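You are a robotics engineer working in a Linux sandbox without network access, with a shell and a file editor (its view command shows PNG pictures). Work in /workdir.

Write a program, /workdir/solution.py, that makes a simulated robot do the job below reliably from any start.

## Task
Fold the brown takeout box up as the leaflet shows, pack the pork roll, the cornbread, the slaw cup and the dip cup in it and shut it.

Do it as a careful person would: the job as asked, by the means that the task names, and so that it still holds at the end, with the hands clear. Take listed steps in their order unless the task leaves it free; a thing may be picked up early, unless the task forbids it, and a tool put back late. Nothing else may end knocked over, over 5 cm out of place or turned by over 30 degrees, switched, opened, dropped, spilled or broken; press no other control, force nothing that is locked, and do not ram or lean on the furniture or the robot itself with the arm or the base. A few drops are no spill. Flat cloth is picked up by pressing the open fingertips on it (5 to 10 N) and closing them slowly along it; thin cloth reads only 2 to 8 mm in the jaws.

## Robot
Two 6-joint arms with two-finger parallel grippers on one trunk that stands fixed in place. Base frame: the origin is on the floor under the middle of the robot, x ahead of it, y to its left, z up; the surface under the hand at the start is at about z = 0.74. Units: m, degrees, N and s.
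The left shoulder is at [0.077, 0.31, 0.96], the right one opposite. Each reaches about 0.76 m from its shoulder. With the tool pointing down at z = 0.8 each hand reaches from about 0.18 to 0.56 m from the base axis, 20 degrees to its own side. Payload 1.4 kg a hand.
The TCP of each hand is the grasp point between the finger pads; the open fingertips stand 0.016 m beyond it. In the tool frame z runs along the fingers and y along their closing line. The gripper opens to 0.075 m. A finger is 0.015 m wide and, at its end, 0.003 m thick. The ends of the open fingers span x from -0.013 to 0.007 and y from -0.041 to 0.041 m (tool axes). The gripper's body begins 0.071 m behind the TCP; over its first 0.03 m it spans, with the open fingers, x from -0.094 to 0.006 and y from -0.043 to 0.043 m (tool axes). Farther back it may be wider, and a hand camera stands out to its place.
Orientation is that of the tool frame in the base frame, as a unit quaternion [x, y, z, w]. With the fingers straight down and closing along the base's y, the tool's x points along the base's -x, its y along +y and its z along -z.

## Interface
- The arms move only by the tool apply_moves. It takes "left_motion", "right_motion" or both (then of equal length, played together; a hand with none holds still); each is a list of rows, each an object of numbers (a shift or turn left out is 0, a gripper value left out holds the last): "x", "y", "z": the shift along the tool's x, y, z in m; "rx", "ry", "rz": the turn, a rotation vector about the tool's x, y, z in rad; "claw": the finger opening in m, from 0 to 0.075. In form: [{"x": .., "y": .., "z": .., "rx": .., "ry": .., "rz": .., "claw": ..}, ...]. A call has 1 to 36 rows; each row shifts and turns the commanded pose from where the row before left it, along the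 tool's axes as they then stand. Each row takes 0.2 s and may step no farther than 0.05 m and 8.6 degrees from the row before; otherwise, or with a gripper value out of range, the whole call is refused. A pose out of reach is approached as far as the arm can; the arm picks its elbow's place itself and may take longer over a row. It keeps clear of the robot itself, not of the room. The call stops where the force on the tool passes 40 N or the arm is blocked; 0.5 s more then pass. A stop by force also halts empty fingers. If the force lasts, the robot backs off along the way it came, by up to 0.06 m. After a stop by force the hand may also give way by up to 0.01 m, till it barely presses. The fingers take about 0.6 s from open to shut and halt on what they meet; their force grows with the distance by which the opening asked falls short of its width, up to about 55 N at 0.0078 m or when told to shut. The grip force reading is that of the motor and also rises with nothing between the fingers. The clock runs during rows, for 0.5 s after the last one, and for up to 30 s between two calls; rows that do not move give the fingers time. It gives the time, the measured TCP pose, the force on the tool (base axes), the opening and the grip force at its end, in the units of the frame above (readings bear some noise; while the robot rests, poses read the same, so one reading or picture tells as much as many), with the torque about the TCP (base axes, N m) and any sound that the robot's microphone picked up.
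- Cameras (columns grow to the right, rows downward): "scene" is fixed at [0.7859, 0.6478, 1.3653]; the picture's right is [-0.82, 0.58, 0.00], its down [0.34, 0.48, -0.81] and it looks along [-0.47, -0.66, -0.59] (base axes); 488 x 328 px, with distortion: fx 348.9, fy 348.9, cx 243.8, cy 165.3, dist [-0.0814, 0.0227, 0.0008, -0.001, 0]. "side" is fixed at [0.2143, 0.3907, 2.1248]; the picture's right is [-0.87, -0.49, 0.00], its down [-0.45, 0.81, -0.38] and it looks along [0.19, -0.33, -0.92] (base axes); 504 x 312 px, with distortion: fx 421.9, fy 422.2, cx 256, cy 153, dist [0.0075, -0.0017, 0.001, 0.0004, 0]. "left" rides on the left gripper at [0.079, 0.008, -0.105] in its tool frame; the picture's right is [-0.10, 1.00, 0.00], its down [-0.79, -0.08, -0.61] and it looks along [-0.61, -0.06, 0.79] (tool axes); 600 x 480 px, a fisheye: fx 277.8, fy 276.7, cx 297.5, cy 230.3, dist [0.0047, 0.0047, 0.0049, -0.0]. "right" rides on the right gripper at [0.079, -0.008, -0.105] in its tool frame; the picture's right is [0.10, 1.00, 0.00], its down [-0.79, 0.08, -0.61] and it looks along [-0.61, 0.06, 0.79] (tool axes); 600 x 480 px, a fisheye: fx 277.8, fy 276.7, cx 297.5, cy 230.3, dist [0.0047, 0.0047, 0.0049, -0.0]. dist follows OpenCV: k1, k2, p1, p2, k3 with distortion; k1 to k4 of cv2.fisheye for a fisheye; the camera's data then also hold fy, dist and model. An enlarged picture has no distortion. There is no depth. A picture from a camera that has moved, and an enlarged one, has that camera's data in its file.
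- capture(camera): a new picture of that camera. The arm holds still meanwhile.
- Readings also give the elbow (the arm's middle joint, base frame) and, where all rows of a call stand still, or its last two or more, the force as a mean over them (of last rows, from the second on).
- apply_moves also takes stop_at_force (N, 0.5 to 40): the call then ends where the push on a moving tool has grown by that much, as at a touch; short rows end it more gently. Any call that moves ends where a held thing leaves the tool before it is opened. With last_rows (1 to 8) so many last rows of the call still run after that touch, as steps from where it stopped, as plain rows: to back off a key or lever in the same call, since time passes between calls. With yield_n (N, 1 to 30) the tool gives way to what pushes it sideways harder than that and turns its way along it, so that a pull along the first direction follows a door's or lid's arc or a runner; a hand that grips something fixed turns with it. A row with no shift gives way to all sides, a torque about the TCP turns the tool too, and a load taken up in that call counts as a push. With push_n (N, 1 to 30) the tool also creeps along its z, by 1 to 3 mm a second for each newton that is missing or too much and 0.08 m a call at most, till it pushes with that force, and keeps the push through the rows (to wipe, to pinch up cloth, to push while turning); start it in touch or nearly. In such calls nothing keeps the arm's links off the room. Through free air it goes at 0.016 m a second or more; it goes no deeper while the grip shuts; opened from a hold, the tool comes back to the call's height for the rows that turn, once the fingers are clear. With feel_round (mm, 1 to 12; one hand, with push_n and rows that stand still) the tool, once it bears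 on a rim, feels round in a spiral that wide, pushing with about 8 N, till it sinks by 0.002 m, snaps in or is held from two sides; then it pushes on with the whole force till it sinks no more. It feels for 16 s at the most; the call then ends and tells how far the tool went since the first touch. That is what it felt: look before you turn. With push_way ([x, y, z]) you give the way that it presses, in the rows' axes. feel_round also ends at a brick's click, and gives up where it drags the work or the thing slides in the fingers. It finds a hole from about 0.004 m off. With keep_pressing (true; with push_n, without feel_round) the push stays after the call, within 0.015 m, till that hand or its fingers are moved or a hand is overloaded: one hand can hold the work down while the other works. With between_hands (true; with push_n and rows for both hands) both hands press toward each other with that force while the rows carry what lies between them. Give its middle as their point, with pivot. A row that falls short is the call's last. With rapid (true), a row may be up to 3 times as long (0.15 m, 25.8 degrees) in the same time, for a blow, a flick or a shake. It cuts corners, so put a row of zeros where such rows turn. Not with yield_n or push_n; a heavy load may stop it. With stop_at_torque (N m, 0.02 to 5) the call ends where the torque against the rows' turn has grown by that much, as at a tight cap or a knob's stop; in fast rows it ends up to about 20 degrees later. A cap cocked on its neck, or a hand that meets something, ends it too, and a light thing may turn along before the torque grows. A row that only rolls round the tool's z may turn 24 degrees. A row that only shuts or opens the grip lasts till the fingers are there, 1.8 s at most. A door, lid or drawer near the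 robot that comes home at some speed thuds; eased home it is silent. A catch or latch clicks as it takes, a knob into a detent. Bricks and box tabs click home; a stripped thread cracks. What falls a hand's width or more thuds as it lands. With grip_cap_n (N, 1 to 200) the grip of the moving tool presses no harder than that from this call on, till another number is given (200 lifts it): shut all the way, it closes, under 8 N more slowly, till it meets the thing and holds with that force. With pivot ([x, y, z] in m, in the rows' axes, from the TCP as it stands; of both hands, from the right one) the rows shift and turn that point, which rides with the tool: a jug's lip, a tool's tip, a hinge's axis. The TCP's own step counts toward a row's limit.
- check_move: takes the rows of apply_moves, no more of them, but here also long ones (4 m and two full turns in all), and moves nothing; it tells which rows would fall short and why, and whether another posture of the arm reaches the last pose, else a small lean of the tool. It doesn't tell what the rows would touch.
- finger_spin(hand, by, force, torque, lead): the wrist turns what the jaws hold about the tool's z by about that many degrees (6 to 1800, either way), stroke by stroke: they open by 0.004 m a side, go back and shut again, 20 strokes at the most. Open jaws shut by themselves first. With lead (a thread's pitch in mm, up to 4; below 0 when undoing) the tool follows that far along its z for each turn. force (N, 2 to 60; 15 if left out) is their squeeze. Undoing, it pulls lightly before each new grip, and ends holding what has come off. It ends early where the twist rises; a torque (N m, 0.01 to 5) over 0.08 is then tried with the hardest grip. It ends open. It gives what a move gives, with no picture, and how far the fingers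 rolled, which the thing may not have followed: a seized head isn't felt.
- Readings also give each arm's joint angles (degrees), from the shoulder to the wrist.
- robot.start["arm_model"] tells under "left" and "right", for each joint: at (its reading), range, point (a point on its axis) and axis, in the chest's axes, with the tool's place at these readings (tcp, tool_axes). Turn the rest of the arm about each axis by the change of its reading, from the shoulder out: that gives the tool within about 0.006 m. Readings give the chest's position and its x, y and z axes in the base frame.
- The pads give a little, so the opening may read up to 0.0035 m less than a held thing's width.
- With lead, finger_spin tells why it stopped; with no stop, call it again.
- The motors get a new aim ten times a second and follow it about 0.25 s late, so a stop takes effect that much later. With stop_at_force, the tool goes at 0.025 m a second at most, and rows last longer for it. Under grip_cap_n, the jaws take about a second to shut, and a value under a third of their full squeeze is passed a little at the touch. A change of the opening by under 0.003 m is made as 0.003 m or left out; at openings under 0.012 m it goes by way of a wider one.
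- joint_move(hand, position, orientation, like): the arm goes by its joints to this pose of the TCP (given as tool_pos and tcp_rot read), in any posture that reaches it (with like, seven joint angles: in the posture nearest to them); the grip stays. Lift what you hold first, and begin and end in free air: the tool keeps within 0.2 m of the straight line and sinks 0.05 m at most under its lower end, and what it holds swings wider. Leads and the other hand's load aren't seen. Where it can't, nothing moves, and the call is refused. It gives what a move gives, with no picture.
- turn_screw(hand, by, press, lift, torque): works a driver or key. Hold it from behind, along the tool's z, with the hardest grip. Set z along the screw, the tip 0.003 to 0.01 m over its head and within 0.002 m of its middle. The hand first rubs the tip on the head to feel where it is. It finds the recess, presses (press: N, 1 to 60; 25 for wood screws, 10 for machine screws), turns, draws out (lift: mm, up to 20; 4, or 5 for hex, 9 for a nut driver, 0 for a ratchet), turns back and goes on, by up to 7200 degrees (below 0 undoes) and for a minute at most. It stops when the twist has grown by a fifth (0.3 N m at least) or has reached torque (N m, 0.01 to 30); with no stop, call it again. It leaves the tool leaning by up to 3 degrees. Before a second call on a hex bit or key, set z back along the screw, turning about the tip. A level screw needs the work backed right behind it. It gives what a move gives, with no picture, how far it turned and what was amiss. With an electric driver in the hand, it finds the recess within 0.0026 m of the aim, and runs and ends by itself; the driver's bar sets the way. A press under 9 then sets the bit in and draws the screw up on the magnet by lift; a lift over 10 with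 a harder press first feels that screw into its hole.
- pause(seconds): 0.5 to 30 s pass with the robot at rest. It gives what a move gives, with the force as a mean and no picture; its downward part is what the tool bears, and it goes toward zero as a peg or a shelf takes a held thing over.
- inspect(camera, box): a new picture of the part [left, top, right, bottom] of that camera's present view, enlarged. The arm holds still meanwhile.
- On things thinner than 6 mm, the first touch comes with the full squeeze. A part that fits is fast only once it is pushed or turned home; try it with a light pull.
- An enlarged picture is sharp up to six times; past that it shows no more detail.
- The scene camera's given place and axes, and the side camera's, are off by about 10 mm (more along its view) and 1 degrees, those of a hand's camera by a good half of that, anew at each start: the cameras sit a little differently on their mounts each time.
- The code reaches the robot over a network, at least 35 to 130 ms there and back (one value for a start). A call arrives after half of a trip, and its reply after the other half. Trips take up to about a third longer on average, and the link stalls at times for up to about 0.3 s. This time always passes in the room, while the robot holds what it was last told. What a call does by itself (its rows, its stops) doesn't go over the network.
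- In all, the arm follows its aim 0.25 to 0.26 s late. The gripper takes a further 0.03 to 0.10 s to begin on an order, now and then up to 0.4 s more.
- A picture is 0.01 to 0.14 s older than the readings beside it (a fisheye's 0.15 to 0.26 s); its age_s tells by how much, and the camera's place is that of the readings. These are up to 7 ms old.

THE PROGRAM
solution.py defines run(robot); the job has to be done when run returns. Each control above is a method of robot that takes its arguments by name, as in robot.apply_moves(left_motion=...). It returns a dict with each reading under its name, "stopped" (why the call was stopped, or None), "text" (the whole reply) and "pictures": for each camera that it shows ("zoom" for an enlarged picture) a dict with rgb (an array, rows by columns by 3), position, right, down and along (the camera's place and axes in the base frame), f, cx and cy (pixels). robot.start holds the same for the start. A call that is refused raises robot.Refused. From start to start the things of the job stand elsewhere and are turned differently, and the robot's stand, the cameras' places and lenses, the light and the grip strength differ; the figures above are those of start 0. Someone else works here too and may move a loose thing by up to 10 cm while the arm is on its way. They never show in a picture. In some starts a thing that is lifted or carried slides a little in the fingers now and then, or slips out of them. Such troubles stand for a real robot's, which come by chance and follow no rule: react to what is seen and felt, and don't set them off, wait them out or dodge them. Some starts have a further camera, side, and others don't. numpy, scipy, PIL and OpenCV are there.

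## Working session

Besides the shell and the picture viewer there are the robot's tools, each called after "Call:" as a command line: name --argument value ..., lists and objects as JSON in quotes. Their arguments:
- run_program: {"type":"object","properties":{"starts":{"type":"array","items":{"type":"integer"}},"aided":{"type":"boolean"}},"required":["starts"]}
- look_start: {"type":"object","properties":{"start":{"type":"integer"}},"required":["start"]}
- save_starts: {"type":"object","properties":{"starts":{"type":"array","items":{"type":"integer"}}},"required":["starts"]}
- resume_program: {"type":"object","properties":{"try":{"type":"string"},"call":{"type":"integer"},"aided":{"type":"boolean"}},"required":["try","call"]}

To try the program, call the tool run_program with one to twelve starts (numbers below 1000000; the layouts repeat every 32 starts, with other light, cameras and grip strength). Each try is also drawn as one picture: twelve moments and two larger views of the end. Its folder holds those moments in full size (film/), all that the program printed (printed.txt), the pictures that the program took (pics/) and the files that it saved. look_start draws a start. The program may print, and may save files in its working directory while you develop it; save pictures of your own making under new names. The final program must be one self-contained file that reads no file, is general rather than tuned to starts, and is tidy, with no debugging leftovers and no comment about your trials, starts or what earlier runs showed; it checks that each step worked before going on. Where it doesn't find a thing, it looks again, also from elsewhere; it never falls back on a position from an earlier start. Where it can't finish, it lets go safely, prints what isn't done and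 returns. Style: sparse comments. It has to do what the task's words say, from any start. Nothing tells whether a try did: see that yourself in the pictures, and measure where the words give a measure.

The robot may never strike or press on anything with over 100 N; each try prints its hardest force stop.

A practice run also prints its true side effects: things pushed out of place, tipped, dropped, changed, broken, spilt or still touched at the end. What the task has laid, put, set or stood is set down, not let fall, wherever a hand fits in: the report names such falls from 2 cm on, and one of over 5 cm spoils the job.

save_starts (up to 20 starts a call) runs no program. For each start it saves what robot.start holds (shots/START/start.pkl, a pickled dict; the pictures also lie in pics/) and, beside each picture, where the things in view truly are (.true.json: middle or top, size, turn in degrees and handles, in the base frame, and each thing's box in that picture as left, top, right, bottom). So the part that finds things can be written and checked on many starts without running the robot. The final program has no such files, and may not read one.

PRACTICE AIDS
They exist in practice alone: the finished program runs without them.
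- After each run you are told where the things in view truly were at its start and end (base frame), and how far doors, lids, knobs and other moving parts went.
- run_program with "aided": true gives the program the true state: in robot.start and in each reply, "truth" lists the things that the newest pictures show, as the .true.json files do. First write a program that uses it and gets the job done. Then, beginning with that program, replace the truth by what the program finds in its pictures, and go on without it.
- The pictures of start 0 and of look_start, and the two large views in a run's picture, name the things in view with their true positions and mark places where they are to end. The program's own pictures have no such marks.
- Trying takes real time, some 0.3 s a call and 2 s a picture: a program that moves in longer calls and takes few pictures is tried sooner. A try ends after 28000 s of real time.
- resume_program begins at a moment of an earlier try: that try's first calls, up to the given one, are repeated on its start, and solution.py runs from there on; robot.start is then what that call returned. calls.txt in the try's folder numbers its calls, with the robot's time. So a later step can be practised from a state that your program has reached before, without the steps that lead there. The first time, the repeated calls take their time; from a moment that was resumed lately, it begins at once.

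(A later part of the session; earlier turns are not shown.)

```bash
cd /workdir && sed -n 1,400p src/e_plan.py
```

```text
Option = namedtuple('Option', 'merit arm sweep R entry balls')
Pair = namedtuple('Pair', 'merit option spot grip')
Plan = namedtuple('Plan', 'merit arm how')
NO_PLAN = Plan(-np.inf, None, None)


def postures(name, tip, tilts=(0, 10, 20, 30, 40, 50), step=20):
    """Tool axes all round, as seen from the shoulder."""
    az = azimuth(tip - shoulder(name))
    grid = np.array([(a, t, r) for t in tilts for a in np.arange(-180, 180, 360 / max(1, round(t * 0.6))) for r in range(-180, 180, step)], float)
    return rz(az + grid[:, 0]) @ ry(-grid[:, 1]) @ rz(grid[:, 2] - grid[:, 0]) @ np.diag([-1.0, 1, -1])


def room(arm, q, box, things, touched=(), width=0.0):
    """Least distance from the arm to the table, the trunk, the things and the card that it isn't to touch."""
    C, r = arm.body(q, width)
    fingers, rest = (C[..., :FINGERS, :], r[:FINGERS]), (C[..., FINGERS:, :], r[FINGERS:])
    return np.min([slab_gap(*fingers, box.slabs(touched) + things), slab_gap(*rest, box.slabs() + things + TRUNK),
                   (C[..., 32:, 2] - r[32:]).min(-1) - TABLE - CARD], 0)


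def guarded(arm, q, width=0.0):
    """Room to the trunk as the robot's own guard reckons it from the asked angles."""
    return slab_gap(*coarse(*body(arm.name, q, width)), TRUNK) - 0.006


def cloud(arm, q, asked, width=0.0):
    """All the room that the arm takes at these joint angles, as one set of balls."""
    parts = [coarse(*arm.body(np.reshape(q, (-1, 6)), width)), coarse(*body(arm.name, np.reshape(asked, (-1, 6)), width))]
    centres = np.concatenate([part[0] for part in parts])
    return centres.reshape(-1, 3), np.tile(parts[0][1], len(centres))


def merit(lee, gap):
    return np.minimum(np.minimum(lee / 14, gap / 0.012), 1)


def rate(arm, moments, things, stress=1.0):
    """Merit of each posture along moments of (tips, axes, force, box, panels that may be touched, opening); stress weighs a lack of force."""
    lee, share, angles = 99, 1, []
    for tips, Rs, force, *_ in moments:
        q, left = arm.solve(tips, Rs)
        asked = loaded(arm.name, q, force)
        if norm(force) > 8:
            borne = LAG / np.maximum(LAG, norm(fk(arm.name, asked)[0] - fk(arm.name, q)[0]))
            asked, share = q + (asked - q) * borne[:, None], np.minimum(share, borne)
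        angles.append((q, asked))
        lee = np.minimum(lee, np.minimum(left, slack(asked) + 3))
    gap = np.where(lee > 5, 1.0, -1.0)
    for (q, asked), (*_, box, touched, width) in zip(angles, moments):
        ok = gap > 0.002
        if ok.any():
            gap[ok] = np.min([gap[ok], room(arm, q[ok], box, things, touched, width), guarded(arm, asked[ok], width)], 0)
    return merit(lee, gap) + stress * (share - 1)


def route(arm, q0, q1, box, things, other, width):
    """Joint angles along a free way from q0 to q1."""
    def margin(q):
        return np.min([room(arm, q, box, things, (), width) / 0.025, guarded(arm, q, width) / 0.015, slack(q) / 5,
                       ball_gap(*coarse(*body(arm.name, q, width)), *other) / 0.04, (arm.pose(q)[0][..., 2] - TABLE) / 0.03], 0)

    def along(corners, n):
        f = (np.arange(1, n + 1) / n)[:, None]
        legs = corners[..., :-1, None, :] * (1 - f) + corners[..., 1:, None, :] * f
        return legs.reshape(*corners.shape[:-2], -1, 6)

    def cost(corners):
        return np.abs(np.diff(corners, axis=-2) * [1.6, 1.6, 1.2, 1, 1, 1]).max(-1).sum(-1)

    need = min(1.0, 0.85 * margin(np.array([q0, q1])).min())
    best = -np.inf, None
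    for spread in (0, 8, 16, 30):
        n = 120 if spread else 1
        shift = RANDOM.normal(size=(n, 1, 6)) * [0.7, 0.7, 0.7, 1.5, 1.5, 2] + [0, -0.8, 0, 0.8, 0, 0]
        vias = q0 + (q1 - q0) * np.sort(RANDOM.uniform(size=(n, 2, 1)), 1) + spread * (shift + 0.4 * RANDOM.normal(size=(n, 2, 6)))
        ways = np.concatenate([np.tile(q0, (n, 1, 1)), vias, np.tile(q1, (n, 1, 1))], 1)
        ways = ways[np.argsort(cost(ways))]
        rough = margin(along(ways, 3)).min(-1)
        for i in np.argsort(-np.minimum(rough, need), kind='stable')[:8]:
            m = margin(along(ways[i], 14)).min()
            if m > best[0]:
                best = m, ways[i]
            if m >= need:
                return along(ways[i], 14)
    if best[0] < min(0.4, need - 0.2):
        raise Failed(f'no free way for the {arm.name} arm')
    return along(best[1], 14)


def thin(arm, way):
    """Poses along the way, one row apart."""
    tips, Rs = fk(arm.name, way)
    turn = np.degrees(np.arccos(np.clip((np.einsum('nij,nij->n', Rs[1:], Rs[:-1]) - 1) / 2, -1, 1)))
    done = np.r_[0, np.cumsum(np.maximum(norm(np.diff(tips, axis=0)) / 0.04, turn / 7.5) + 1e-9)]
    marks = np.linspace(0, done[-1], int(done[-1]) + 2)[1:]
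    return list(zip(*arm.pose(np.stack([np.interp(marks, done, j) for j in way.T], 1))))


def finger_edges():
    depth = np.arange(0, 60, 2.0)
    half = np.interp(depth, (0, 28, 68), (2, 6.5, 23.5))
    return np.array([(x, s * h, -d) for d, h in zip(depth, half) for x in (6, -7 - 0.93 * d) for s in (1, -1)]) / 1000


EDGES = finger_edges()


def standoff(slab, P, away, Rs, edges=EDGES):
    """How far from P the shut fingers must stand to just touch the slab."""
    middle, R, half = slab
    Q = np.moveaxis((P[..., None, :] - middle + edges @ np.swapaxes(Rs, -1, -2)) @ R, -1, 0)
    v = away @ R + 1e-9
    ends = [(-q / k - abs(h / k), -q / k + abs(h / k)) for q, k, h in zip(Q, v, half)]
    enter, leave = np.max([e[0] for e in ends], 0), np.min([e[1] for e in ends], 0)
    return np.where(leave > enter, leave, -0.03).max(-1)


class Touch:
    """One moment of a push on a panel's outer face, with a thrust toward its hinge."""

    def __init__(self, box, name, radius, along, force, thrust=0.0, width=0.0, lead=0.0):
        self.box, self.name, self.radius, self.along, self.width, self.thrust, self.lead = box, name, radius, along, width, thrust, lead
        self.rounds = 4 if thrust > 1 or name in TUCKS else 1
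        O, M = box.hinge(name)
        self.P = O + M @ vec(radius, along, 0)
        self.away = unit(vec(*-M[:2, 2], max(-M[2, 2], 0)))
        self.force = M @ vec(-thrust, 0, force)
        self.turn = expm(unit(np.cross(UP, self.away)) * np.radians(lead))

    def trim(self, drift):
        return drift

    def stuck(self, error):
        return -error @ self.away > (0.015 if self.name in ('lid',) + EARS else 0.03)

    def level(self, Rs):
        return self.P + UP * np.maximum(0, TABLE + 0.0015 + lowest(Rs) - self.P[2])[..., None]

    def tips(self, Rs):
        P = self.level(Rs)
        return P + self.away * standoff(self.box.slab(self.name), P, self.away, Rs)[..., None]

    def flaw(self, Rs, tips):
        """Loss of merit where the fingers bear too near the hinge or far above their tips, or hang over an edge that they are to lift."""
        angle, slab, P = self.box.angles[self.name], self.box.slab(self.name), self.level(Rs)
        d = (tips - P) @ self.away
        if self.lead:
            high = d - standoff(slab, P, self.away, Rs, EDGES[:20])
            return 15 * high + 6 * np.abs(d) + 0.3 * ramp(high, 0, 0.002) * (self.name in EARS and angle < 55)
        if self.thrust:
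            overhang = (standoff(slab, P - UP * 0.008, self.away, Rs) - d) / 0.008
            return 6 * np.abs(d) + np.maximum(0, overhang - 0.15 - angle / 100)
        lever = (d - standoff(self.box.bent({self.name: angle + 12}).slab(self.name), P, self.away, Rs)) / np.radians(12)
        return 6 * np.abs(d) + np.maximum(0, 1 - lever / self.radius / 0.7)


class Sweep:
    """Shut fingers carry a panel through its touches."""

    def __init__(self, touches, touched=()):
        self.touches, self.touched = touches, touched or (touches[0].name,)

    def postures(self, hand, middle):
        return postures(hand, middle, (0, 10, 20, 30, 40))

    def options(self, arm, things, count):
        """The best unlike postures, each with the place to come from and the balls that the arm sweeps."""
        first, middle = self.touches[0], self.touches[len(self.touches) // 2].P
        Rs = self.postures(arm.name, middle)
        Rs = Rs[arm.solve(middle, self.touches[len(self.touches) // 2].turn @ Rs)[1] > 3]
        if not len(Rs):
            return []
        axes = [t.turn @ Rs for t in self.touches]
        tips = [t.tips(R) for t, R in zip(self.touches, axes)]
        entry = tips[0] + first.away * 0.012 - axes[0][..., 2] * 0.045
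        moments = [(entry, axes[0], ZERO, first.box, (), first.width), (tips[0] + first.away * 0.012, axes[0], ZERO, first.box, self.touched, first.width)]
        moments += [(tip, R, t.force, t.box, self.touched, t.width) for tip, R, t in zip(tips, axes, self.touches)]
        flaws = [t.flaw(R, tip) for tip, R, t in zip(tips, axes, self.touches)]
        score = rate(arm, moments, things) - np.max(flaws[1:], 0) - 0.1 * (1 + axes[0][:, 2, 2])
        out = []
        for i in np.argsort(-score):
            if score[i] < 0.2 or len(out) == count:
                break
            if all(np.trace(Rs[i].T @ o.R) < 2.8 for o in out):
                picks = [moments[k] for k in (0, 2, len(moments) // 2, -3, -1)]
                qs = [arm.joints(m[0][i], m[1][i]) for m in picks]
                out.append(Option(score[i], arm, self, Rs[i], entry[i], cloud(arm, qs[1::2], [loaded(arm.name, q, m[2]) for q, m in zip(qs, picks)])))
        return out


def choices(arm, sweeps, things, count):
    return sorted((option for sweep in sweeps for option in sweep.options(arm, things, count)), key=lambda o: -o.merit)


class Straddle(Touch):
    """A touch by the inner one of the open fingers, with the other outside the front wall."""

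    def outward(self, Rs):
        return Rs[..., 1] * np.sign(Rs[..., 1] @ -self.box.R[:, 1])[..., None] * self.width / 2

    def tips(self, Rs):
        return super().tips(Rs) + self.outward(Rs)

    def flaw(self, Rs, tips):
        return 0 * tips[:, 0]


class Saddle(Straddle):
    """The fingers astride the upright front wall, the inner tip that far inside it and below its top; it pushes inward and presses down.
    It pushes little once the top crease has given, since a front wall that leans inward swings the ears into the inner wall's way."""

    def __init__(self, box, along, inside, below, width, push, press):
        angle = np.degrees(np.arctan2(inside, -below))
        super().__init__(box.bent({'front': 90, 'top': min(angle, 90), 'inner': max(angle - 90, 0)}), 'inner', 0.03, along, 0, 0, width)
        O, M = self.box.hinge('front')
        self.P, self.rounds = O + M @ vec(span('front') - below, along, inside), 4
        self.force, self.inward = M @ vec(-press, 0, push), M[:, 2]
        self.away, self.barred = -unit(self.force), self.inward if press > 4 * push else -UP * (push > press)

    def trim(self, drift):
        return drift - self.barred * max(0, drift @ self.barred - 0.005)

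    def stuck(self, error):
        return super().stuck(error) or error @ self.inward > 0.024

    def tips(self, Rs):
        return self.P + UP * lowest(Rs)[..., None] + self.outward(Rs)


class FrontSweep(Sweep):
    """Takes the inner wall through stages of (the three creases' angles, the touched panel, radius, force, thrust, opening, lead)."""

    def __init__(self, box, along, stages, saddles=()):
        touches = [Straddle(box.bent(dict(zip(CHAIN, state))), name, radius, along, *rest) for state, name, radius, *rest in stages]
        super().__init__(touches + list(saddles), CHAIN + FRONT_EARS)
        self.skews = (0,) if saddles else (-8, 0, 8)

    def postures(self, hand, middle):
        yaw, flip, roll, pitch = combos(self.skews, (0, 180), self.skews, np.arange(-40, 41, 8.0))
        return self.touches[0].box.R @ rx(roll) @ ry(pitch) @ rz(yaw + flip) @ frame(-UP, vec(1, 0, 0))


def front_sweep(box, along):
    """Carries the front wall up by the inner wall's edge."""
    now = vec(*(box.angles[name] for name in CHAIN))
    states = [now] + [(front, top, now[2] + more) for front, top, more in ((6, 8, 6), (16, 15, 14), (32, 16, 16), (50, 15, 14), (70, 14, 12), (88, 13, 10)) if front > now[0] + 4]
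    under = span('inner') * sind(np.clip(sum(now), 5, 25)) + 0.001
    radii = [span('inner') - np.interp(sum(state), (60, 110), (under, max(under, 0.015))) / sind(np.clip(sum(state), 5, 55)) for state in states]
    return FrontSweep(box, along, [(state, 'inner', radius, 1.2 * (k > 0), np.interp(sum(state), (30, 90), (2.5, 0.5)), 0, 35) for k, (state, radius) in enumerate(zip(states, radii))])


def rollover(box, along):
    """One finger stands the front wall up and carries the inner wall over it, while the other comes down outside."""
    front, top, inner = (box.angles[name] for name in CHAIN)
    hooked = bool(top + inner > 60)
    stages = [((front + (90 - front) * share, top + 2 * k, inner + k), *(('front', 0.046) if hooked else ('inner', 0.015)), k, 0, width, lead)
              for k, (share, width, lead) in enumerate(((0, 0, 30), (0.3, 0, 25), (0.65, 0.03, 15), (1, 0.05, 5)))]
    stops = [(18, -13, 45, 7, 5)] * (not hooked) + [(21, -7, 42, 4.5, 9), (23, 0, 40, 0.4, 10), (30, -3, 46, 4, 2), (33, 8, 46, 0.2, 6), (32, 21, 41, 0.3, 8)]
    stops = [stop for stop in stops if np.degrees(np.arctan2(stop[0], -stop[1])) > top + inner + 8]
    stops = [(-1, -8, 50, 2, 0), (8, -13, 50, 2, 0), (19, -11, 46, 3, 2)] * hooked + stops + [(31, 33, 37, 0.2, 7), (31, 43, 37, 0.2, 5)]
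    return FrontSweep(box, along, stages, [Saddle(box, along, *vec(*stop[:3]) / 1000, *stop[3:]) for stop in stops])


class Grip:
    """One moment at which the fingers hold a panel by its faces and turn with it."""

    def __init__(self, box, name, spot, start, swivel):
        O, M = box.hinge(name)
        turn = M @ start.hinge(name)[1].T
        self.box, self.name, self.force, self.width = box, name, ZERO, 0.03 if box is start else 0.012
        self.P, self.away, self.turn = O + M @ spot, M @ hor(azimuth(UP @ M)), expm(-swivel * (logm(turn) @ M[:, 2]) * M[:, 2]) @ turn

    def tips(self, Rs):
        return self.P + 0 * Rs[..., 0]

    def flaw(self, Rs, tips):
        return 0 * tips[:, 0]


class Haul(Sweep):
    def __init__(self, boxes, name, spot, touched, swivel):
        super().__init__([Grip(box, name, spot, boxes[0], swivel) for box in boxes], touched)
        self.spot = spot

    def postures(self, hand, middle):
        pitch, flip = combos(np.arange(-63, 64, 7.0), (1, -1))
        M = self.touches[0].box.hinge(self.touches[0].name)[1]
        return M @ rz(azimuth(UP @ M) + pitch) @ frame(vec(-1, 0, 0), np.multiply.outer(flip, vec(0, 1, 0)))


def pin_options(arm, spots, boxes, things, load, pull):
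    """Poses in which shut fingers can hold the card down: merit, tips, axes and balls."""
    Rs = [postures(arm.name, spot, step=30) for spot in spots]
    tips = np.concatenate([spot + UP * lowest(R)[:, None] for spot, R in zip(spots, Rs)])
    Rs = np.concatenate(Rs)
    force = pull - UP * load
    score = rate(arm, [(tips - Rs[..., 2] * 0.04, Rs, ZERO, boxes[0], (), 0)] + [(tips, Rs, force, b, (), 0) for b in boxes], things)
    tips, Rs, score = tips[score > 0.3], Rs[score > 0.3], score[score > 0.3]
    q = arm.joints(tips, Rs)
    asked = loaded(arm.name, q, force)
    lag = norm(fk(arm.name, asked)[0] - fk(arm.name, q)[0])
    score = score - 2 * lag - 20 * np.maximum(0, lag - 0.08)
    keep = np.argsort(-score)[:900]
    centres, radii = coarse(*body(arm.name, np.stack([q, asked], 1)[keep]))
    return score[keep], tips[keep], Rs[keep], centres, radii


def crowding(gap):
    return np.minimum(0, gap / 0.045 - 1) * 1.2


def plan_pair(arms, sweeps, spots, load, things):
    """Plans, the best first, for one hand to sweep while the other holds the card down."""
    plans, best = [], -1
    touches = sweeps[0].touches
    boxes = [touches[k].box for k in (0, len(touches) // 2, -1)]
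    pull = capped(-max((t.force * [1, 1, 0] for t in touches), key=norm), 0.45 * load)
    for arm in arms:
        options = [o for o in choices(arm, sweeps, things, 12)[:16] if o.merit > best] if best < 0.7 and spots else []
        if not options:
            continue
        held, tips, Rs, centres, radii = pin_options(arm.other, spots, boxes, things, load, pull)
        for option in options if len(held) else []:
            twist = np.max([np.abs(np.cross(t.P - tips, t.force)[:, 2]) for t in option.sweep.touches], 0)
            total = np.minimum(held, option.merit) + 0.2 * (held + option.merit - 2) - 0.6 * twist
            if total.max() < best - 0.1:
                continue
            bound = total + crowding(ball_gap(*bulk(centres[:, 1], radii), *bulk(*option.balls)))
            order, top = np.argsort(-bound), None
            for part in np.split(order[:240], range(20, min(240, len(order)), 20)):
                if top and bound[part[0]] < max(top.merit + 0.02, best - 0.1):
                    break
                both = total[part] + crowding(ball_gap(centres[part], radii, *option.balls).min(-1))
                k = np.argmax(both)
                if not top or both[k] > top.merit:
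                    top = Pair(both[k], option, tips[part[k]], Rs[part[k]])
            plans.append(top)
            best = max(best, top.merit)
    return sorted(plans, key=lambda p: -p.merit)


NIP = 22


class Bite:
    """One finger stands inside the crease while the other takes the panel from outside and rolls it up about the first."""

    def __init__(self, box, name, along, pitch, flip, top):
        O, self.M = box.bent({name: 0}).hinge(name)
        self.box, self.name, self.top, self.length = box, name, top, span(name)
        self.behind = min(0.018, WIDE - 0.008 - self.length)
        self.foot = O + self.M @ vec(-self.behind, 0, CARD / 2) + np.multiply.outer(along, self.M[:, 1])
        self.stance = rx(pitch) @ frame(-UP, np.multiply.outer(flip, vec(0, 1, 0)))
        self.corner = np.where(pitch * flip < 0, 0.005, -0.006) * np.minimum(1, np.abs(pitch) / 5)

    def point(self, roll, width, lift=0.0, down=0.0, inward=0.0, share=0.0, twist=0.0, **more):
        R = self.M @ ry(-roll) @ self.stance
        across = self.M @ ry(-roll) @ vec(width / 2 + 0.001, 0, 0)
        corner = R[..., 0] * self.corner[..., None]
        force = self.M @ vec(-inward, 0, -down)
        torque = np.cross(corner + across * (2 * share - 1), force) - self.M[:, 1] * twist
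        return Point(self.foot + UP * lift + across - corner, R, force, torque, **more)

    def slip(self, arm, roll):
        """How far the inner finger stands from its place."""
        return (arm.pos - self.point(roll, arm.width).tip) * [1, 1, 0]

    def moments(self):
        box, name, angle = self.box, self.name, self.box.angles[self.name]
        poses = [(-2, WIDE, 0.02 + self.length * sind(angle), 0), (-2, WIDE, 0, 12), (0, 0.055, 0, 12),
                 (self.top / 3, 0.065, 0, NIP, NIP * 0.3), (self.top, WIDE, 0, 8), (self.top, 0.055, 0, NIP * 0.8, NIP * 0.2)]
        return [(*self.point(*pose)[:3], box, [name] + [n for n in PANELS if PANELS[n][0] == name], pose[1]) for pose in poses]


def plan_bite(arms, box, name, things):
    along, pitch, flip = combos(vec(-1, 0, 1) * (0.04 if name in WALLS else 0.02), np.arange(-40, 41, 8.0), (1, -1))
    best = NO_PLAN
    for arm in arms:
        for top in (40, 34, 28):
            score = rate(arm, Bite(box, name, along, pitch, flip, top).moments(), things, 1.7)
            score = score - np.abs(pitch) / 200 - np.abs(along) + top / 100 - 0.4
            i = np.argmax(score)
            if score[i] > best.merit:
                best = Plan(score[i], arm, Bite(box, name, along[i], pitch[i], flip[i], top))
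    return best


def between(box, goal, share):
    return Box(*(box.c + (goal.c - box.c) * share)[:2], box.yaw + wrap(goal.yaw - box.yaw) * share, box.angles)


DRAG = 7


def plan_drag(arms, box, goal, table, things):
    """The hand, and the spot and axes in the box's frame, with which the open fingers can drag the card to the goal."""
    yaw, pitch = combos(np.arange(0, 360, 15.0), np.arange(-40, 41, 10.0))
```

```bash
cd /workdir && sed -n 401,760p src/e_plan.py
```

```text
    stances = rz(yaw) @ ry(pitch) @ frame(-UP, vec(1, 0, 0))
    spots = [vec(0, y, CARD) for y in (0, 0.05, 0.12, 0.2) if min(table.inside(b.w(0, y, 0)) for b in (box, goal)) > 0.05]
    best = NO_PLAN
    for arm in arms:
        for spot in spots:
            force = (unit(goal.c - box.c) * 0.55 - UP) * DRAG
            moments = []
            for share, lift, f in ((0, 0.05, ZERO), (0, 0, force), (0.5, 0, force), (1, 0, force), (1, 0.05, ZERO)):
                b = between(box, goal, share)
                moments.append((b.w(spot) + UP * (lift + lowest(b.R @ stances))[:, None], b.R @ stances, f, b, (), WIDE))
            score = rate(arm, moments, things) - np.abs(pitch) / 200 - norm(spot[:2] - vec(0, 0.05))
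            i = np.argmax(score)
            if score[i] > best.merit:
                best = Plan(score[i], arm, (spot, stances[i]))
    return best


def handles(box):
    """The walls by which the box can be held."""
    return ['front'] if box.angles['front'] > 80 else [wall for wall in WALLS if box.angles[wall] > 65]


def plan_haul(arms, boxes, panels, things):
    """How a hand can take the box through these states by one of the upright panels."""
    hauls = [Haul(boxes, name, vec(0.028, along, CARD * (name == 'front')), CHAIN + FRONT_EARS if name == 'front' else (name,), 0)
             for name in panels for along in ((0.004 * np.sign(boxes[0].hinge(name)[1][2, 1]),) if name in EARS else (0, 0.025, -0.025))]
    plans = [Plan(o.merit - abs(o.sweep.spot[1]) * 6, arm, o) for arm in arms for o in choices(arm, hauls, things, 1)]
    return max(plans, key=lambda p: p.merit, default=NO_PLAN)


def lifting(box, name, along, top, force):
    """Touches that raise a panel by its edge, with the fingertip as far under it as it could get at first, and then turn it over."""
    start, length = box.angles[name], span(name)
    under = min(0.012, length * sind(start) + 0.0005)
    angles = np.r_[np.arange(start, 56, 13), np.linspace(max(67, start), top, int((top - 40) / 17))]
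    return [Touch(box.bent({name: a}), name, length - np.interp(a, (55, 90, 125), (under, 0.015, 0.011)) / sind(np.clip(a, 1, 90)), along,
                  np.interp(a - start, (0, 15, 100), (0.5, 1.2, force)), np.interp(a, (28, 62), (4.5, 0))) for a in angles]


def wall_sweep(box, name, along):
    return Sweep(lifting(box, name, along, 136, 2.5) + [Touch(box.bent({name: 146}), name, span(name) - 0.01, along, 16)])


def lid_touch(box, back, lid, along):
    total = back + lid
    radius = span('lid') - 0.025 / sind(np.clip(total, 20, 65)) - np.interp(lid, (20, 66), (0, 0.035))
    return Touch(box.bent({'back': back, 'lid': lid}), 'lid', radius, along, 1, np.interp(total, (100, 130), (0, -0.5)), lead=np.interp(total, (60, 110), (25, 0.1)))


def lid_sweep(box, along):
    now = box.angles['back'], box.angles['lid']
    states = [now] + [(a, max(now[1], a / 10)) for a in [*np.arange(now[0] + 12, 84, 13), 89]] + [(90, a) for a in (25, 40, 55) if a > now[1] + 4] + [(90, 67)]
    return Sweep([lid_touch(box, *state, along) for state in states], ('lid', 'flap'))


class Cage:
    """One of the open fingers on the lid, that far behind its front edge, and the other before the flap."""

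    def __init__(self, box, along, behind, slant, width, push=0.0, press=0.0):
        O, M = box.bent({'flap': 0}).hinge('flap')
        self.box, self.name, self.width, self.thrust = box, 'flap', width, 0
        self.P = O + M @ vec(sind(slant) * width / 2 - behind, along, cosd(slant) * width / 2 - CARD / 2)
        self.away, self.force, self.inward = -M[:, 2], M @ vec(-push, 0, press), -M[:, 0]
        self.turn = M @ ry(slant - 90)

    def tips(self, Rs):
        return self.P - self.turn[:, 2] * jut(Rs, self.turn[:, 2])[..., None]

    def flaw(self, Rs, tips):
        return 0 * tips[:, 0]


class Tuck(Sweep):
    def __init__(self, box, along):
        rest, width = box.angles['flap'], 0.054

        def cage(back, lid, flap, spare, push, press=0.0):
            slant = np.degrees(np.arccos((0.029 * sind(flap) + CARD / 2) / width))
            behind = width * sind(slant) - 0.029 * cosd(flap) - CARD / 2 - spare
            return Cage(box.bent({'back': back, 'lid': lid + 90 - back, 'flap': flap}), along, behind, slant, width, push, press)

        touches = [cage(90, 67, rest, 0.005, 0), cage(86, 67, rest, 0.001, 0, 0.3)]
        touches += [cage(86, 67, rest + (108 - rest) * f, 0, 4 * f) for f in (0.35, 0.7, 1)] + [cage(86, lid, 108, 0, 4, 0.5) for lid in (72, 78)]
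        touches += [Cage(box.bent({'back': 88, 'lid': lid + 2, 'flap': 93}), along, 0.045, lid + 5, WIDE, 0, press) for lid, press in ((79, 1), (84, 3), (91, 7))]
        super().__init__(touches, ('flap', 'lid') + CHAIN)

    def postures(self, hand, middle):
        pitch, flip = combos(np.arange(-40, 41, 8.0), (1, -1))
        return rx(pitch) @ frame(UP, np.multiply.outer(flip, vec(0, 1, 0)))


class Stop(Touch):
    """Shut fingers pressed on the table against the foot of the back wall."""

    def __init__(self, box, along, force):
        super().__init__(box.bent({'back': 86, 'lid': 71}), 'back', 0.003, along, 0)
        self.force = force

    def flaw(self, Rs, tips):
        return 6 * np.abs((tips - self.P) @ self.away)


def plan_shut(arms, box, things):
    """One hand carries the lid over and then stands behind the box while the other tucks the flap in."""
    def clearest(options, clouds, tuck):
        scores = [option.merit + crowding(ball_gap(*balls, *tuck.balls)) for option, balls in zip(options, clouds)]
        return max(scores), options[np.argmax(scores)]

    best, forces = NO_PLAN, (ZERO, -UP * 8, -UP * 8 - box.R[:, 1] * 3)
    backing = [Sweep([Stop(box, along, force) for force in forces], ('back',) + BACK_EARS) for along in (-0.03, 0, 0.03)]
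    for arm in arms:
        presses = choices(arm, [lid_sweep(box, along) for along in (-0.05, 0, 0.05)], things, 8) if best.merit < 0.7 else []
        tucks = choices(arm.other, [Tuck(box, along) for along in (-0.04, 0, 0.04)], things, 6) if presses else []
        stops = choices(arm, backing, things, 6) if tucks else []
        ends = [arm.joints(o.sweep.touches[-1].tips(o.R), o.R) for o in presses]
        ends = [cloud(arm, q, q) for q in ends]
        for tuck in tucks if stops else []:
            (pressing, press), (stopping, stop) = clearest(presses, ends, tuck), clearest(stops, [o.balls for o in stops], tuck)
            total = min(tuck.merit, pressing, stopping) + 0.1 * (tuck.merit + pressing + stopping - 3)
            if total > best.merit:
                best = Plan(total, arm, (press, tuck, stop))
    return best


def ear_sweep(box, name, lead, swivel):
    """The push is low on the ear and slides upward, so that it doesn't tip the wall in and jam the ear on the floor."""
    side, wall = np.sign(box.hinge(name)[1][2, 1]), PANELS[name][0]
    angles = np.linspace(box.angles[name] - 6, 161, 10)
    touches = [Touch(box.bent({name: a, wall: max(box.angles[wall], 89 * (k > 1))}), name, 0.046, side * np.interp(a, (10, 70), (-0.017, -0.009)),
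                     np.interp(k, (0, 2, 9), (0, 0.5, 0.9)), lead=lead) for k, a in enumerate(angles)]
    for touch in touches:
        touch.turn = touch.turn @ rz(swivel * wrap(azimuth(touch.away) - azimuth(touches[5].away)))
    return Sweep(touches)


def pair_job(box, name):
    """The sweeps that would fold this panel, the spots at which the card can be held down meanwhile, and the force for that."""
    def spots(xs, ys):
        return list(box.w(np.c_[(*combos(xs, ys, CARD),)]))

    if name in WALLS:
        return [wall_sweep(box, name, a) for a in (-0.03, 0, 0.03)], spots((-0.04, 0.04), (-0.17, -0.13, -0.06, 0, 0.13, 0.2)), 11
    if name in EARS:
        return [ear_sweep(box, name, lead, swivel) for lead, swivel in ((18, 0.3), (12, 0))], spots((-0.05, 0.05), (-0.18, -0.12, -0.05, 0.05, 0.12, 0.2)), 8
    if name in CHAIN:
        return [(rollover if name == 'top' else front_sweep)(box, a) for a in (-0.02, 0, 0.02)], spots((-0.05, 0, 0.05), (0, 0.03, 0.06)), 10
    if name == 'back':
        boxes = [box] + [box.bent({'back': a, 'lid': a / 10}) for a in (10, 20, 32, 45, 58) if a > box.angles['back'] + 3]
        hauls = [Haul(boxes, wing, vec(0.028, side * a, 0), (wing,), 0.8) for wing, side in (('near wing', 1), ('far wing', -1)) for a in (-0.03, -0.01)]
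        return hauls, spots((-0.05, -0.025, 0.025, 0.05), (0.01,)) + spots((-0.078, 0.078), (0.025,)), 10
    top, ys = (116, (0.17, 0.2, 0.23)) if name == 'flap' else (165, (0.17, 0.2, 0.23, 0.27))
    return [Sweep(lifting(box, name, a, top, 3.5)) for a in (-0.02, 0, 0.02)], spots((-0.04, 0, 0.04), ys), 12


LOW, HIGH = 0.02, 0.075


def stations(food, goal, turn):
    """The food at short steps along its way."""
    shares = np.linspace(0, 1, 3 + int(norm(goal.c - food.c) / 0.025))
    return [Food(food.name, *(food.c + (goal.c - food.c) * share)[:2], food.yaw + turn * share) for share in shares]


def heights(arm, stops, tip, R, box, things):
    """How high the food is carried at each stop: low wherever that is free."""
    q = arm.joints(np.array([at.w(tip) for at in stops]) + UP * LOW, np.array([at.R for at in stops]) @ R)
    free = slab_gap(np.array([at.balls()[0] for at in stops]) + UP * LOW, stops[0].balls()[1], box.slabs() + things) > 0.012
    free = np.r_[True, free & (room(arm, q, box, things, (), stops[0].loose) > 0.008), True]
    return np.where(free[:-2] & free[1:-1] & free[2:], LOW, HIGH)


def plan_carry(arms, food, goals, box, things):
    """The hand that best takes the food to one of the goals, with its grip in the food's frame, that goal and the turn on the way."""
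    tips, Rs, flaws = food.grips()

    def merits(arm, at, kinds, width):
        P, Q = at.w(tips[:, kinds]).reshape(-1, 3), (at.R @ Rs[:, kinds]).reshape(-1, 3, 3)
        score = rate(arm, [(P + UP * z, Q, ZERO, box, (), width) for z in (0, 0.025, 0.05)], things).reshape(len(tips), -1)
        return np.where(score > 0.3, score, -np.inf)

    best = NO_PLAN
    for arm in arms:
        take = merits(arm, food, slice(None), food.wide)
        kinds = [k for k in np.argsort(flaws - take.max(0))[:30] if take[:, k].max() - flaws[k] > best.merit]
        for rank, goal in enumerate(goals if kinds else []):
            turns = goal.yaw - food.yaw + food.turns() - food.turns()[:, None]
            swing = azimuth(goal.c - shoulder(arm.name)) - azimuth(food.c - shoulder(arm.name))
            both = np.minimum(take[:, None, kinds], merits(arm, goal, kinds, food.loose)) - flaws[kinds] - np.abs(wrap(turns - swing))[..., None] / 900 - rank / 40
            for i, j, k in zip(*np.unravel_index(np.argsort(-both, None)[:12], both.shape)):
                if both[i, j, k] <= best.merit:
                    break
                tip, R, turn = tips[i, kinds[k]], Rs[i, kinds[k]], swing + wrap(turns[i, j] - swing)
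                stops = stations(food, goal, turn)
                P = np.array([at.w(tip) for at in stops]) + np.outer(heights(arm, stops, tip, R, box, things), UP)
                if rate(arm, [(P, np.array([at.R for at in stops]) @ R, ZERO, box, (), food.loose)], things).min() > 0.3:
                    best = Plan(both[i, j, k], arm, (tip, R, goal, turn))
    return best


def in_view(arm, q, lens, P):
    """Which of the points the hand's camera sees past the hand."""
    eye, axes = arm.camera(q)
    uv = project(lens, (P - eye[:, None]) @ axes) - [lens['cx'], lens['cy']]
    return (norm(uv) < lens['f']) & (uv[..., 1] > 15 - lens['cy']) & (uv[..., 1] < np.maximum(10, np.abs(uv[..., 0]) - 110))


def plan_rest(arm, lens, target, box, things, eyes, other):
    """Some postures, the best first, in which the arm can wait with its camera on the target, out of the fixed cameras' views and of the other arm's way."""
    x, y, z, roll = combos(np.arange(0.2, 0.56, 0.07), np.arange(-0.04, 0.6, 0.07) * SIDE[arm.name], (0.89, 0.95, 1.01, 1.07), np.arange(0, 360, 30))
    tips = np.c_[x, y, z]
    q, lee = arm.solve(tips, frame(target - tips, vec(1, 0.01, 0)) @ rz(roll) @ ry(8))
    q, tips, lee = q[lee > 6], tips[lee > 6], lee[lee > 6]
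    P = np.r_[box.rim()[::12], target + hor(np.arange(0, 360, 30)) * 0.1]
    P = P[norm(P - target) < 0.2]
    centres, radii = bulk(*arm.body(q, WIDE, screen))
    gap = np.minimum(ball_gap(centres, radii, *other), ball_gap(np.float32(tips + unit(tips - target) * 0.03)[:, None], np.float32([0.04]), *other))
    score = merit(lee, np.minimum(room(arm, q, box, things, (), WIDE), guarded(arm, q, WIDE)) / 4) * 2 + 2 * crowding(gap / 2.2)
    for eye in eyes:
        offsets = centres - np.float32(eye)
        score -= 1.5 * (offsets @ np.float32(unit(P - eye).T) > np.sqrt(norm(offsets) ** 2 - radii ** 2)[..., None]).any(1).mean(1)
    score += in_view(arm, q, lens, P).mean(1) - 1.5 * np.abs(norm(tips - target) - 0.25) - np.abs(q - arm.q).max(1) / 400
    return q[np.argsort(4 * np.maximum(0, 0.16 - SIDE[arm.name] * (tips - target)[:, 1]) - score)[:40:12]]


def plan_views(arm, lens, box, things, count):
    """Unlike postures from which the hand's camera sees much of the blank's outline; from the first ones, card lies behind the fingertips."""
    qs = []
    for spot in box.w([(0, y, 0) for y in (-0.12, -0.04, 0.04, 0.12, 0.2)]):
        Rs = postures(arm.name, spot, (0, 15, 30, 45))
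        for back in (0.13, 0.18, 0.24):
            q, lee = arm.solve(spot - Rs @ vec(RANDOM.uniform(-0.6, 0), 0, 1) * back, Rs)
            qs.append(q[lee > 10])
    q = np.concatenate(qs)
    q = q[in_view(arm, q, lens, box.contour(box.c + 100 * UP)[0][::4]).mean(1) > 0.45]
    q = q[(room(arm, q, box, things, (), WIDE) > 0.03) & (guarded(arm, q, WIDE) > 0.03)]
    if len(q) < count:
        raise Failed(f'the {arm.name} hand can\'t look at the blank')
    (tip, R), eye = arm.pose(q), arm.camera(q)[0]
    rays = tip - eye + R[..., 1] * vec(-0.06, 0.06)[:, None, None]
    hits = np.abs(box.b(eye + rays * ((TABLE - eye[:, 2]) / rays[..., 2])[..., None]) - [0, 0.08, 0])
    backed = ((hits[..., 0] < np.where(hits[..., 1] < 0.2, 0.13, 0.08)) & (hits[..., 1] < 0.24)).sum(0)
    scaled, picks = q / [20, 20, 30, 40, 35, 60], []
    unlike = norm(scaled - scaled.mean(0))
    for k in range(count):
        picks.append(np.argmax(unlike + 10 * backed * (k < 3)))
        unlike = np.min([norm(scaled - scaled[i]) for i in picks], 0)
    tour = [arm.q]
    while picks:
        tour.append(q[picks.pop(np.argmin(np.abs(q[picks] - tour[-1]).max(1)))])
    return tour[1:]


# For each step: the oval of places that suit its hinge and how far these may lie from a shoulder, the angle that a nip must give first,
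# the angle that is enough, and where it comes to rest.
Step = namedtuple('Step', 'middle radii reach nip enough rest')
STEPS = {
    'near': Step((0.34, -0.05), (0.1, 0.22), 0.44, 5, 84, 87),
    'far': Step((0.45, -0.08), (0.15, 0.22), 0.44, 5, 84, 87),
    'far front ear': Step((0.42, -0.05), (0.085, 0.36), 0.425, 0, 78, 88),
    'near front ear': Step((0.36, 0.02), (0.14, 0.26), 1, 0, 78, 88),
    'far back ear': Step((0.42, -0.1), (0.12, 0.24), 1, 0, 78, 88),
    'near back ear': Step((0.36, -0.1), (0.085, 0.27), 1, 0, 78, 88),
    'inner': Step((0.42, 0.07), (0.11, 0.22), 0.42, 6, 40, 53),
    'top': Step((0.42, 0.05), (0.11, 0.22), 1, 0, 0, 81),
    'pack': Step((0.4, 0.02), (0.1, 0.15), 1, 0, 0, 0),
    'far wing': Step((0.4, -0.14), (0.13, 0.17), 0.44, 6, 90, 95),
    'near wing': Step((0.32, -0.08), (0.08, 0.17), 0.44, 6, 90, 95),
    'flap': Step((0.36, -0.18), (0.11, 0.19), 0.44, 6, 55, 64),
    'back': Step((0.35, -0.1), (0.11, 0.22), 1, 0, 14, 18),
    'shut': Step((0.41, 0.07), (0.1, 0.17), 1, 0, 0, 0),
}
HINGE = {'inner': 'front', 'top': 'front', 'pack': 'front', 'shut': 'back'}
LOCKED = {'front': 90, 'top': 81, 'inner': 98} | dict.fromkeys(FRONT_EARS, 90)


def outcome(step, box):
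    """The angles that the step should leave; a wall's ears are bent back a little as it is creased."""
    if step in WALLS:
        return {step: STEPS[step].rest} | {ear: -25 for ear in EARS if step in lineage(ear)}
    if step in CHAIN:
        return LOCKED if step == 'top' else {'front': STEPS[step].rest, 'inner': 20}
    return {step: STEPS[step].rest} if step in PANELS else {}


def slope(box, name):
    return sum(box.angles[hinge] for hinge in (CHAIN if name == 'inner' else [name]))


def claim(step, box):
    """The slabs that the box, and the fingers that work on it, take up on the table."""
    if step not in PANELS or not STEPS[step].nip:
        return box.shape()
    O, M = box.bent({step: 0}).hinge(step)
    return box.shape() + [(O + M[:, 0] * span(step), M, vec(0.035, 0.04, 0.02))]


def site(step, box, poses, leaflet, table, foods):
    """For each pose of the box: how far it is from suiting the step, the room left to what can't be moved, and the room to each food."""
    origin, turns, places = box.moved((0, 0, 0)), np.float32(rz(-poses[:, 2])), np.float32(poses * [1, 1, 0])[:, None]
    rule, fixed = STEPS[step], leaflet.slabs()

    def placed(P):
        return np.float32(np.reshape(P, (-1, 3))) @ turns + places

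    O, M = origin.bent({step: 0}).hinge(step) if step in PANELS else (origin.c, None)
    rim = origin.rim()[::4]
    moving = CARRIES[OWNER[::4], NAMES.index(HINGE.get(step, step))]
    raised = np.r_[rim[moving], rim[rim[:, 2] > TABLE + 0.04]] * [1, 1, 0] + UP * 0.82
    gaps = [slab_gap(placed(rim), 0.015, fixed), slab_gap(placed(O), 0.11 if rule.nip else 0.06, fixed), slab_gap(placed(raised), 0.01, TRUNK[:1]),
            table.inside(placed(origin.w(PANELS['base'][3]))).min(-1) + (0.02 if step == 'shut' else -0.005)]
    gaps.append(norm(placed(rim)[..., :2]).min(-1) - 0.09)
    if rule.nip:
        gaps.append(table.inside(placed(O + M[:, 0] * 0.071))[:, 0])
    rooms = [slab_gap((np.float32(food.balls()[0]) - places) @ turns.transpose(0, 2, 1), food.balls()[1], claim(step, origin)) for food in foods]
    far = np.hypot(norm((placed(O)[:, 0, :2] - rule.middle) / rule.radii), (step == 'shut') * wrap(poses[:, 2] - 175) / 40)
    far = np.maximum(far, 0.9 + 4 * (np.min([norm((placed(O)[:, 0] - shoulder(name))[:, :2]) for name in SIDE], 0) - rule.reach))
    return far, np.min(gaps, 0), np.reshape(rooms, (-1, len(poses)))


MOVE, ROOMY = 0.6, 0.022


def itinerary(steps, box, leaflet, table, foods):
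    """Poses for the box, and for each step the box as it then stands and the cost of doing that step and the later ones from each pose."""
    yaws = np.r_[box.yaw, table.yaw + np.arange(-24, max(25, wrap(181 - table.yaw)), 8)]
    poses = np.r_[[box.pose], np.c_[(*combos(np.arange(0.25, 0.58, 0.02), np.arange(-0.33, 0.26, 0.02), yaws),)]]
    poses = poses[np.r_[True, site('pack', box, poses[1:], leaflet, table, [])[1] > -0.12]]
    boxes = [box]
    for step in steps[:-1]:
        boxes.append(boxes[-1].bent(outcome(step, boxes[-1])))
    costs, later = [], 0
    for k in reversed(range(len(steps))):
        far, gap, rooms = site(steps[k], boxes[k], poses, leaflet, table, foods if 'pack' in steps[k:] else [])
        cost = later + far ** 2 * 0.5 + 10 * np.maximum(0, far - 0.9) + 200 * np.maximum(0, 0.008 - gap) + 0.5 * ramp(-rooms, -0.035, -ROOMY).sum(0)
        costs.insert(0, cost + np.abs(wrap(poses[:, 2] - table.yaw)) / 300 + 50 * (poses[:, 2] != box.yaw) * (not handles(boxes[k])))
        later = np.minimum(costs[0], costs[0].min() + MOVE)
    return poses, boxes, costs


def shelves(food, claimed, things, table, near):
    """Free places for the food within easy reach, the nearest first."""
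    x, y, yaw = combos(np.arange(0.2, 0.72, 0.015), np.arange(-0.45, 0.6, 0.015), food.yaw + vec(0, 45, 90, 135) if food.long else food.yaw)
    places = np.c_[x, y, TABLE + 0 * x]
    centres, radii = food.balls()
    centres = np.float32(food.b(centres) @ rz(-yaw) + places[:, None])
    gap = np.min([table.inside(centres).min(-1) - 0.035, slab_gap(centres, radii, claimed) - ROOMY - 0.005, slab_gap(centres, radii, things) - 0.025,
                  slab_gap(centres, radii, TRUNK) - 0.06], 0)
    reach = np.min([norm((places - shoulder(name))[:, :2]) for name in SIDE], 0)
    cost = norm(places - food.c) * 0.4 + norm(places - near) * 0.6 + 3 * np.maximum(0, reach - 0.52) + 8 * np.maximum(0, 0.02 - gap) + np.abs(yaw - food.yaw) / 3000
    found = []
    for i in np.argsort(cost):
        if gap[i] > 0 and len(found) < 6 and all(norm(places[i] - other.c) > 0.05 for other in found):
            found.append(Food(food.name, x[i], y[i], yaw[i]))
    return found
```

```bash
cd /workdir && for s in 45 48 57 32; do echo "== $s"; awk '/ck.*top|checkpoint.*top/{f=1} f' runs/098_start$s/log.txt | cut -c1-200 | head -0; grep -n "ck\|Trouble\|pair" runs/098_start$s/log.txt | cut -c1-170 | tail -22; done
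```

```text
== 45
276: pair 0.87 near front ear left z [-0. 0.2 -1. ] x [0.2 1. 0.2] pin [50. 50.] [0.1 -0.2 -1. ]
292:== far back ear (try 1) call 506 t 756 cpu 201 [406.1 -153.3 155.8]
293: try far back ear [390. -130. 156.1] cost 4.59 merit 0.65
300: pair 0.62 far back ear right z [-0.3 -0.2 -0.9] x [1. -0.1 -0.3] pin [-50. -120.] [-0.1 0.5 -0.9]
316:== near back ear (try 1) call 556 t 824 cpu 210 [388. -126.3 156.2]
317: try near back ear [430. -230. 188.1] cost 3.68 merit 0.81
324: pair 0.80 near back ear right z [-0.1 -0.3 -0.9] x [0.3 -0.9 0.3] pin [50. -120.] [-0.2 0. -1. ]
378: pair 0.97 inner left z [0. -0.1 -1. ] x [1. -0.1 0. ] pin [-0. 30.] [-0. -0.2 -1. ]
407: pair 0.96 top left z [-0.3 0. -1. ] x [1. -0. -0.3] pin [0. 60.] [0. -0.5 -0.9]
430:PRINT Trouble at the step "top": the left arm was held up (stopped in row 1 (left hand): the force on the tool passed its limit at 40 N (the readings are from after t
448: pair 0.94 top left z [-0.1 0. -1. ] x [1. 0. -0.1] pin [-0. 60.] [0.1 -0.5 -0.9]
505:PRINT Trouble at the step "top": the box is not to be made out
511:PRINT Trouble at the step "top": the box is not to be made out
517:PRINT Trouble at the step "top": the box is not to be made out
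523:PRINT Trouble at the step "top": the box is not to be made out
529:PRINT Trouble at the step "top": the box is not to be made out
535:PRINT Trouble at the step "top": the box is not to be made out
541:PRINT Trouble at the step "top": the box is not to be made out
547:PRINT Trouble at the step "top": the box is not to be made out
553:PRINT Trouble at the step "top": the box is not to be made out
554:PRINT Stopped: the step "top" does not succeed. Not done: top, pack, far wing, near wing, flap, back, shut.
557:END call 923 t 1398.0 cpu 375 mem 174 front=12 top=28 inner=102 back=11 lid=13 flap=2 near=90 nbe=90 nfe=87 nw=0 far=91 fbe=89 ffe=87 fw=0
== 48
143: pair 0.78 far right z [0.1 -0.1 -1. ] x [1. 0. 0.1] pin [40. 0.] [-0.4 0.7 -0.6]
191: pair 0.77 far right z [-0. -0.2 -1. ] x [0.9 0.3 -0.1] pin [40. -0.] [-0.4 0.7 -0.6]
247: pair 0.25 far front ear left z [-0.3 0.5 -0.8] x [-0.2 -0.8 -0.5] pin [-50. 50.] [-0.2 -0.2 -0.9]
271: pair 0.86 near front ear left z [-0.1 0.1 -1. ] x [0.1 1. 0.1] pin [50. 50.] [0.3 0. -0.9]
287:== far back ear (try 1) call 447 t 663 cpu 138 [446.1 11.1 134.4]
288: pair 0.75 far back ear right z [-0.1 -0.5 -0.9] x [0.2 0.8 -0.5] pin [50. -50.] [0. 0. -1.]
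304:== near back ear (try 1) call 479 t 712 cpu 145 [446.4 11.3 134.4]
305: try near back ear [430. 50. 150.1] cost 14.01 merit 0.48
306: try near back ear [490. 50. 142.1] cost 14.05 merit 0.81
313: pair 0.81 near back ear left z [-0.2 0. -1. ] x [0.1 -1. -0. ] pin [-50. 120.] [0.4 -0.5 -0.8]
352: pair 0.94 inner left z [-0.4 -0.1 -0.9] x [0.9 -0.2 -0.4] pin [-0. 60.] [0.2 -0.3 -0.9]
390: pair 0.95 top left z [-0.5 -0. -0.8] x [0.8 -0. -0.5] pin [-0. 60.] [-0. -0.3 -0.9]
410:PRINT Trouble at the step "top": the left arm was held up (stopped in row 2 (left hand): the force on the tool passed its limit at 40 N (the readings are from after t
428: pair 0.93 top left z [-0.4 0. -0.9] x [0.9 0. -0.4] pin [0. 60.] [-0. -0.3 -0.9]
445:PRINT Trouble at the step "top": the left arm was held up (stopped in row 2 (left hand): the force on the tool passed its limit at 40 N (the readings are from after t
463: pair 0.93 top left z [-0.3 -0. -1. ] x [1. -0. -0.3] pin [0. 60.] [0.2 -0.5 -0.9]
487: !! 803 apply_moves stopped in row 1 (left hand): the arm was blocked (hand on something outside); the commanded pose is now the measured one
488:PRINT Trouble at the step "top": the left arm was held up (stopped in row 1 (left hand): the arm was blocked (hand on something outside); the commanded pose is now th
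512: pair 0.93 top left z [-0.5 -0. -0.8] x [0.8 0. -0.5] pin [-0. 60.] [-0.2 -0.3 -0.9]
529:PRINT Trouble at the step "top": the left arm was held up (stopped in row 2 (left hand): the force on the tool passed its limit at 40 N (the readings are from after t
539:PRINT Stopped: the step "top" does not succeed. Not done: top, pack, far wing, near wing, flap, back, shut.
542:END call 900 t 1237.8 cpu 235 mem 174 front=52 top=49 inner=39 back=0 lid=0 flap=0 near=89 nbe=86 nfe=87 nw=0 far=87 fbe=85 ffe=89 fw=0
== 57
288: try near back ear [470. -70. 110.4] cost 5.54 merit 0.62
295: try near back ear [450. -130. 118.4] cost 5.04 merit 0.37
296: try near back ear [450. -150. 134.4] cost 5.05 merit 0.38
297: try near back ear [430. -90. 110.4] cost 5.18 merit 0.43
298: try near back ear [430. -110. 134.4] cost 5.23 merit 0.43
299: try near back ear [430. -50. 110.4] cost 5.23 merit 0.44
300: try near back ear [410. -130. 110.4] cost 5.31 merit 0.44
301: try near back ear [430. -90. 150.4] cost 5.45 merit 0.44
302: try near back ear [450. -50. 142.4] cost 5.58 merit 0.44
309: pair 0.45 near back ear left z [-0.4 0.3 -0.9] x [0.4 -0.8 -0.5] pin [-50. 120.] [0.6 -0.5 -0.6]
348: pair 0.97 inner left z [-0. -0.1 -1. ] x [1. -0.1 0. ] pin [0. 60.] [0.1 -0.3 -0.9]
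379: pair 0.96 top left z [-0.5 -0. -0.8] x [0.8 -0. -0.5] pin [0. 60.] [-0. -0.5 -0.9]
436: pair 0.95 top left z [-0.4 0. -0.9] x [0.9 -0. -0.4] pin [-0. 60.] [0.4 -0.3 -0.9]
450: !! 733 apply_moves stopped in row 2 (left hand): the arm was blocked (hand on something outside); the commanded pose is now the measured one
451:PRINT Trouble at the step "top": the left arm was held up (stopped in row 2 (left hand): the arm was blocked (hand on something outside); the commanded pose is now th
475: pair 0.96 top left z [-0.3 0. -1. ] x [1. -0. -0.3] pin [-0. 60.] [0.4 -0.3 -0.9]
492: !! 811 apply_moves stopped in row 2 (left hand): the arm was blocked (hand on something outside); the commanded pose is now the measured one
493:PRINT Trouble at the step "top": the left arm was held up (stopped in row 2 (left hand): the arm was blocked (hand on something outside); the commanded pose is now th
511: pair 0.95 top left z [-0.6 -0. -0.8] x [0.8 0. -0.6] pin [0. 60.] [0. -0.3 -0.9]
525:PRINT Trouble at the step "top": the inner panel is stuck
535:PRINT Stopped: the step "top" does not succeed. Not done: top, pack, far wing, near wing, flap, back, shut.
538:END call 882 t 1232.7 cpu 294 mem 174 front=26 top=41 inner=67 back=0 lid=-0 flap=0 near=87 nbe=87 nfe=82 nw=0 far=88 fbe=87 ffe=90 fw=0
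== 32
638: 1189 lid 83 8 err [0 1 0] pin [0 0] <480 -11 158> back=82 lid=9
639: 1190 lid 89 9 err [0 -2 1] pin [0 0] <480 -11 158> back=88 lid=9
640: 1191 lid 90 25 err [-2 1 1] pin [0 0] <480 -11 158> back=90 lid=23
641: 1192 lid 90 40 err [-1 -5 6] pin [0 0] <480 -11 158> back=90 lid=38
642: 1193 lid 90 55 err [0 -5 5] pin [0 0] <480 -11 158> back=90 lid=53
643: 1194 lid 90 67 err [0 -2 -1] pin [0 0] <480 -11 158> back=90 lid=66
647: 1208 flap 86 71 78 err [0 1 1] pin [0 0] <480 -11 158> back=85 lid=71 flap=73
648: 1209 flap 86 71 94 err [1 3 0] pin [0 -1] <479 -12 159> back=85 lid=71 flap=87
649: 1210 flap 86 71 108 err [1 4 -1] pin [0 -1] <479 -12 159> back=85 lid=71 flap=102
650: 1211 flap 86 76 108 err [1 2 -1] pin [0 -1] <479 -12 159> back=86 lid=76 flap=102
651: 1212 flap 86 82 108 err [1 1 0] pin [0 -1] <479 -12 159> back=86 lid=80 flap=100
652: 1213 flap 88 81 93 err [0 -2 -1] pin [-1 0] <480 -11 158> back=87 lid=82 flap=92
653: 1214 flap 88 86 93 err [3 -3 -6] pin [0 0] <480 -11 158> back=87 lid=88 flap=90
654: 1215 flap 88 86 93 err [6 -4 -6] pin [0 0] <480 -11 158> back=87 lid=88 flap=90
655: 1216 flap 88 86 93 err [7 -3 -6] pin [0 0] <480 -11 158> back=87 lid=88 flap=90
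656: 1217 flap 88 86 93 err [4 -2 -4] pin [0 0] <480 -11 158> back=87 lid=88 flap=90
657: 1218 flap 88 93 93 err [8 -1 -5] pin [0 0] <480 -11 158> back=88 lid=94 flap=85
658: 1219 flap 88 93 93 err [8 -2 -5] pin [0 0] <480 -11 158> back=88 lid=94 flap=85
659: 1220 flap 88 93 93 err [8 -2 -5] pin [0 0] <480 -11 158> back=88 lid=94 flap=85
660: 1221 flap 88 93 93 err [7 -1 -5] pin [0 0] <480 -11 158> back=88 lid=94 flap=85
662: LOOK 1232 True err [1.6 1. 0.3] front=90/90 top=81/? inner=111/99 back=89/88 lid=91/94 flap=86/? near=89/90 nbe=88/90 nfe=90/90 nw=95/94 far=90/? fbe=85/90 ffe=90/? 
663:END call 1232 t 1740.0 cpu 290 mem 175 front=90 top=82 inner=98 back=88 lid=94 flap=85 near=90 nbe=90 nfe=90 nw=94 far=90 fbe=90 ffe=90 fw=90
```

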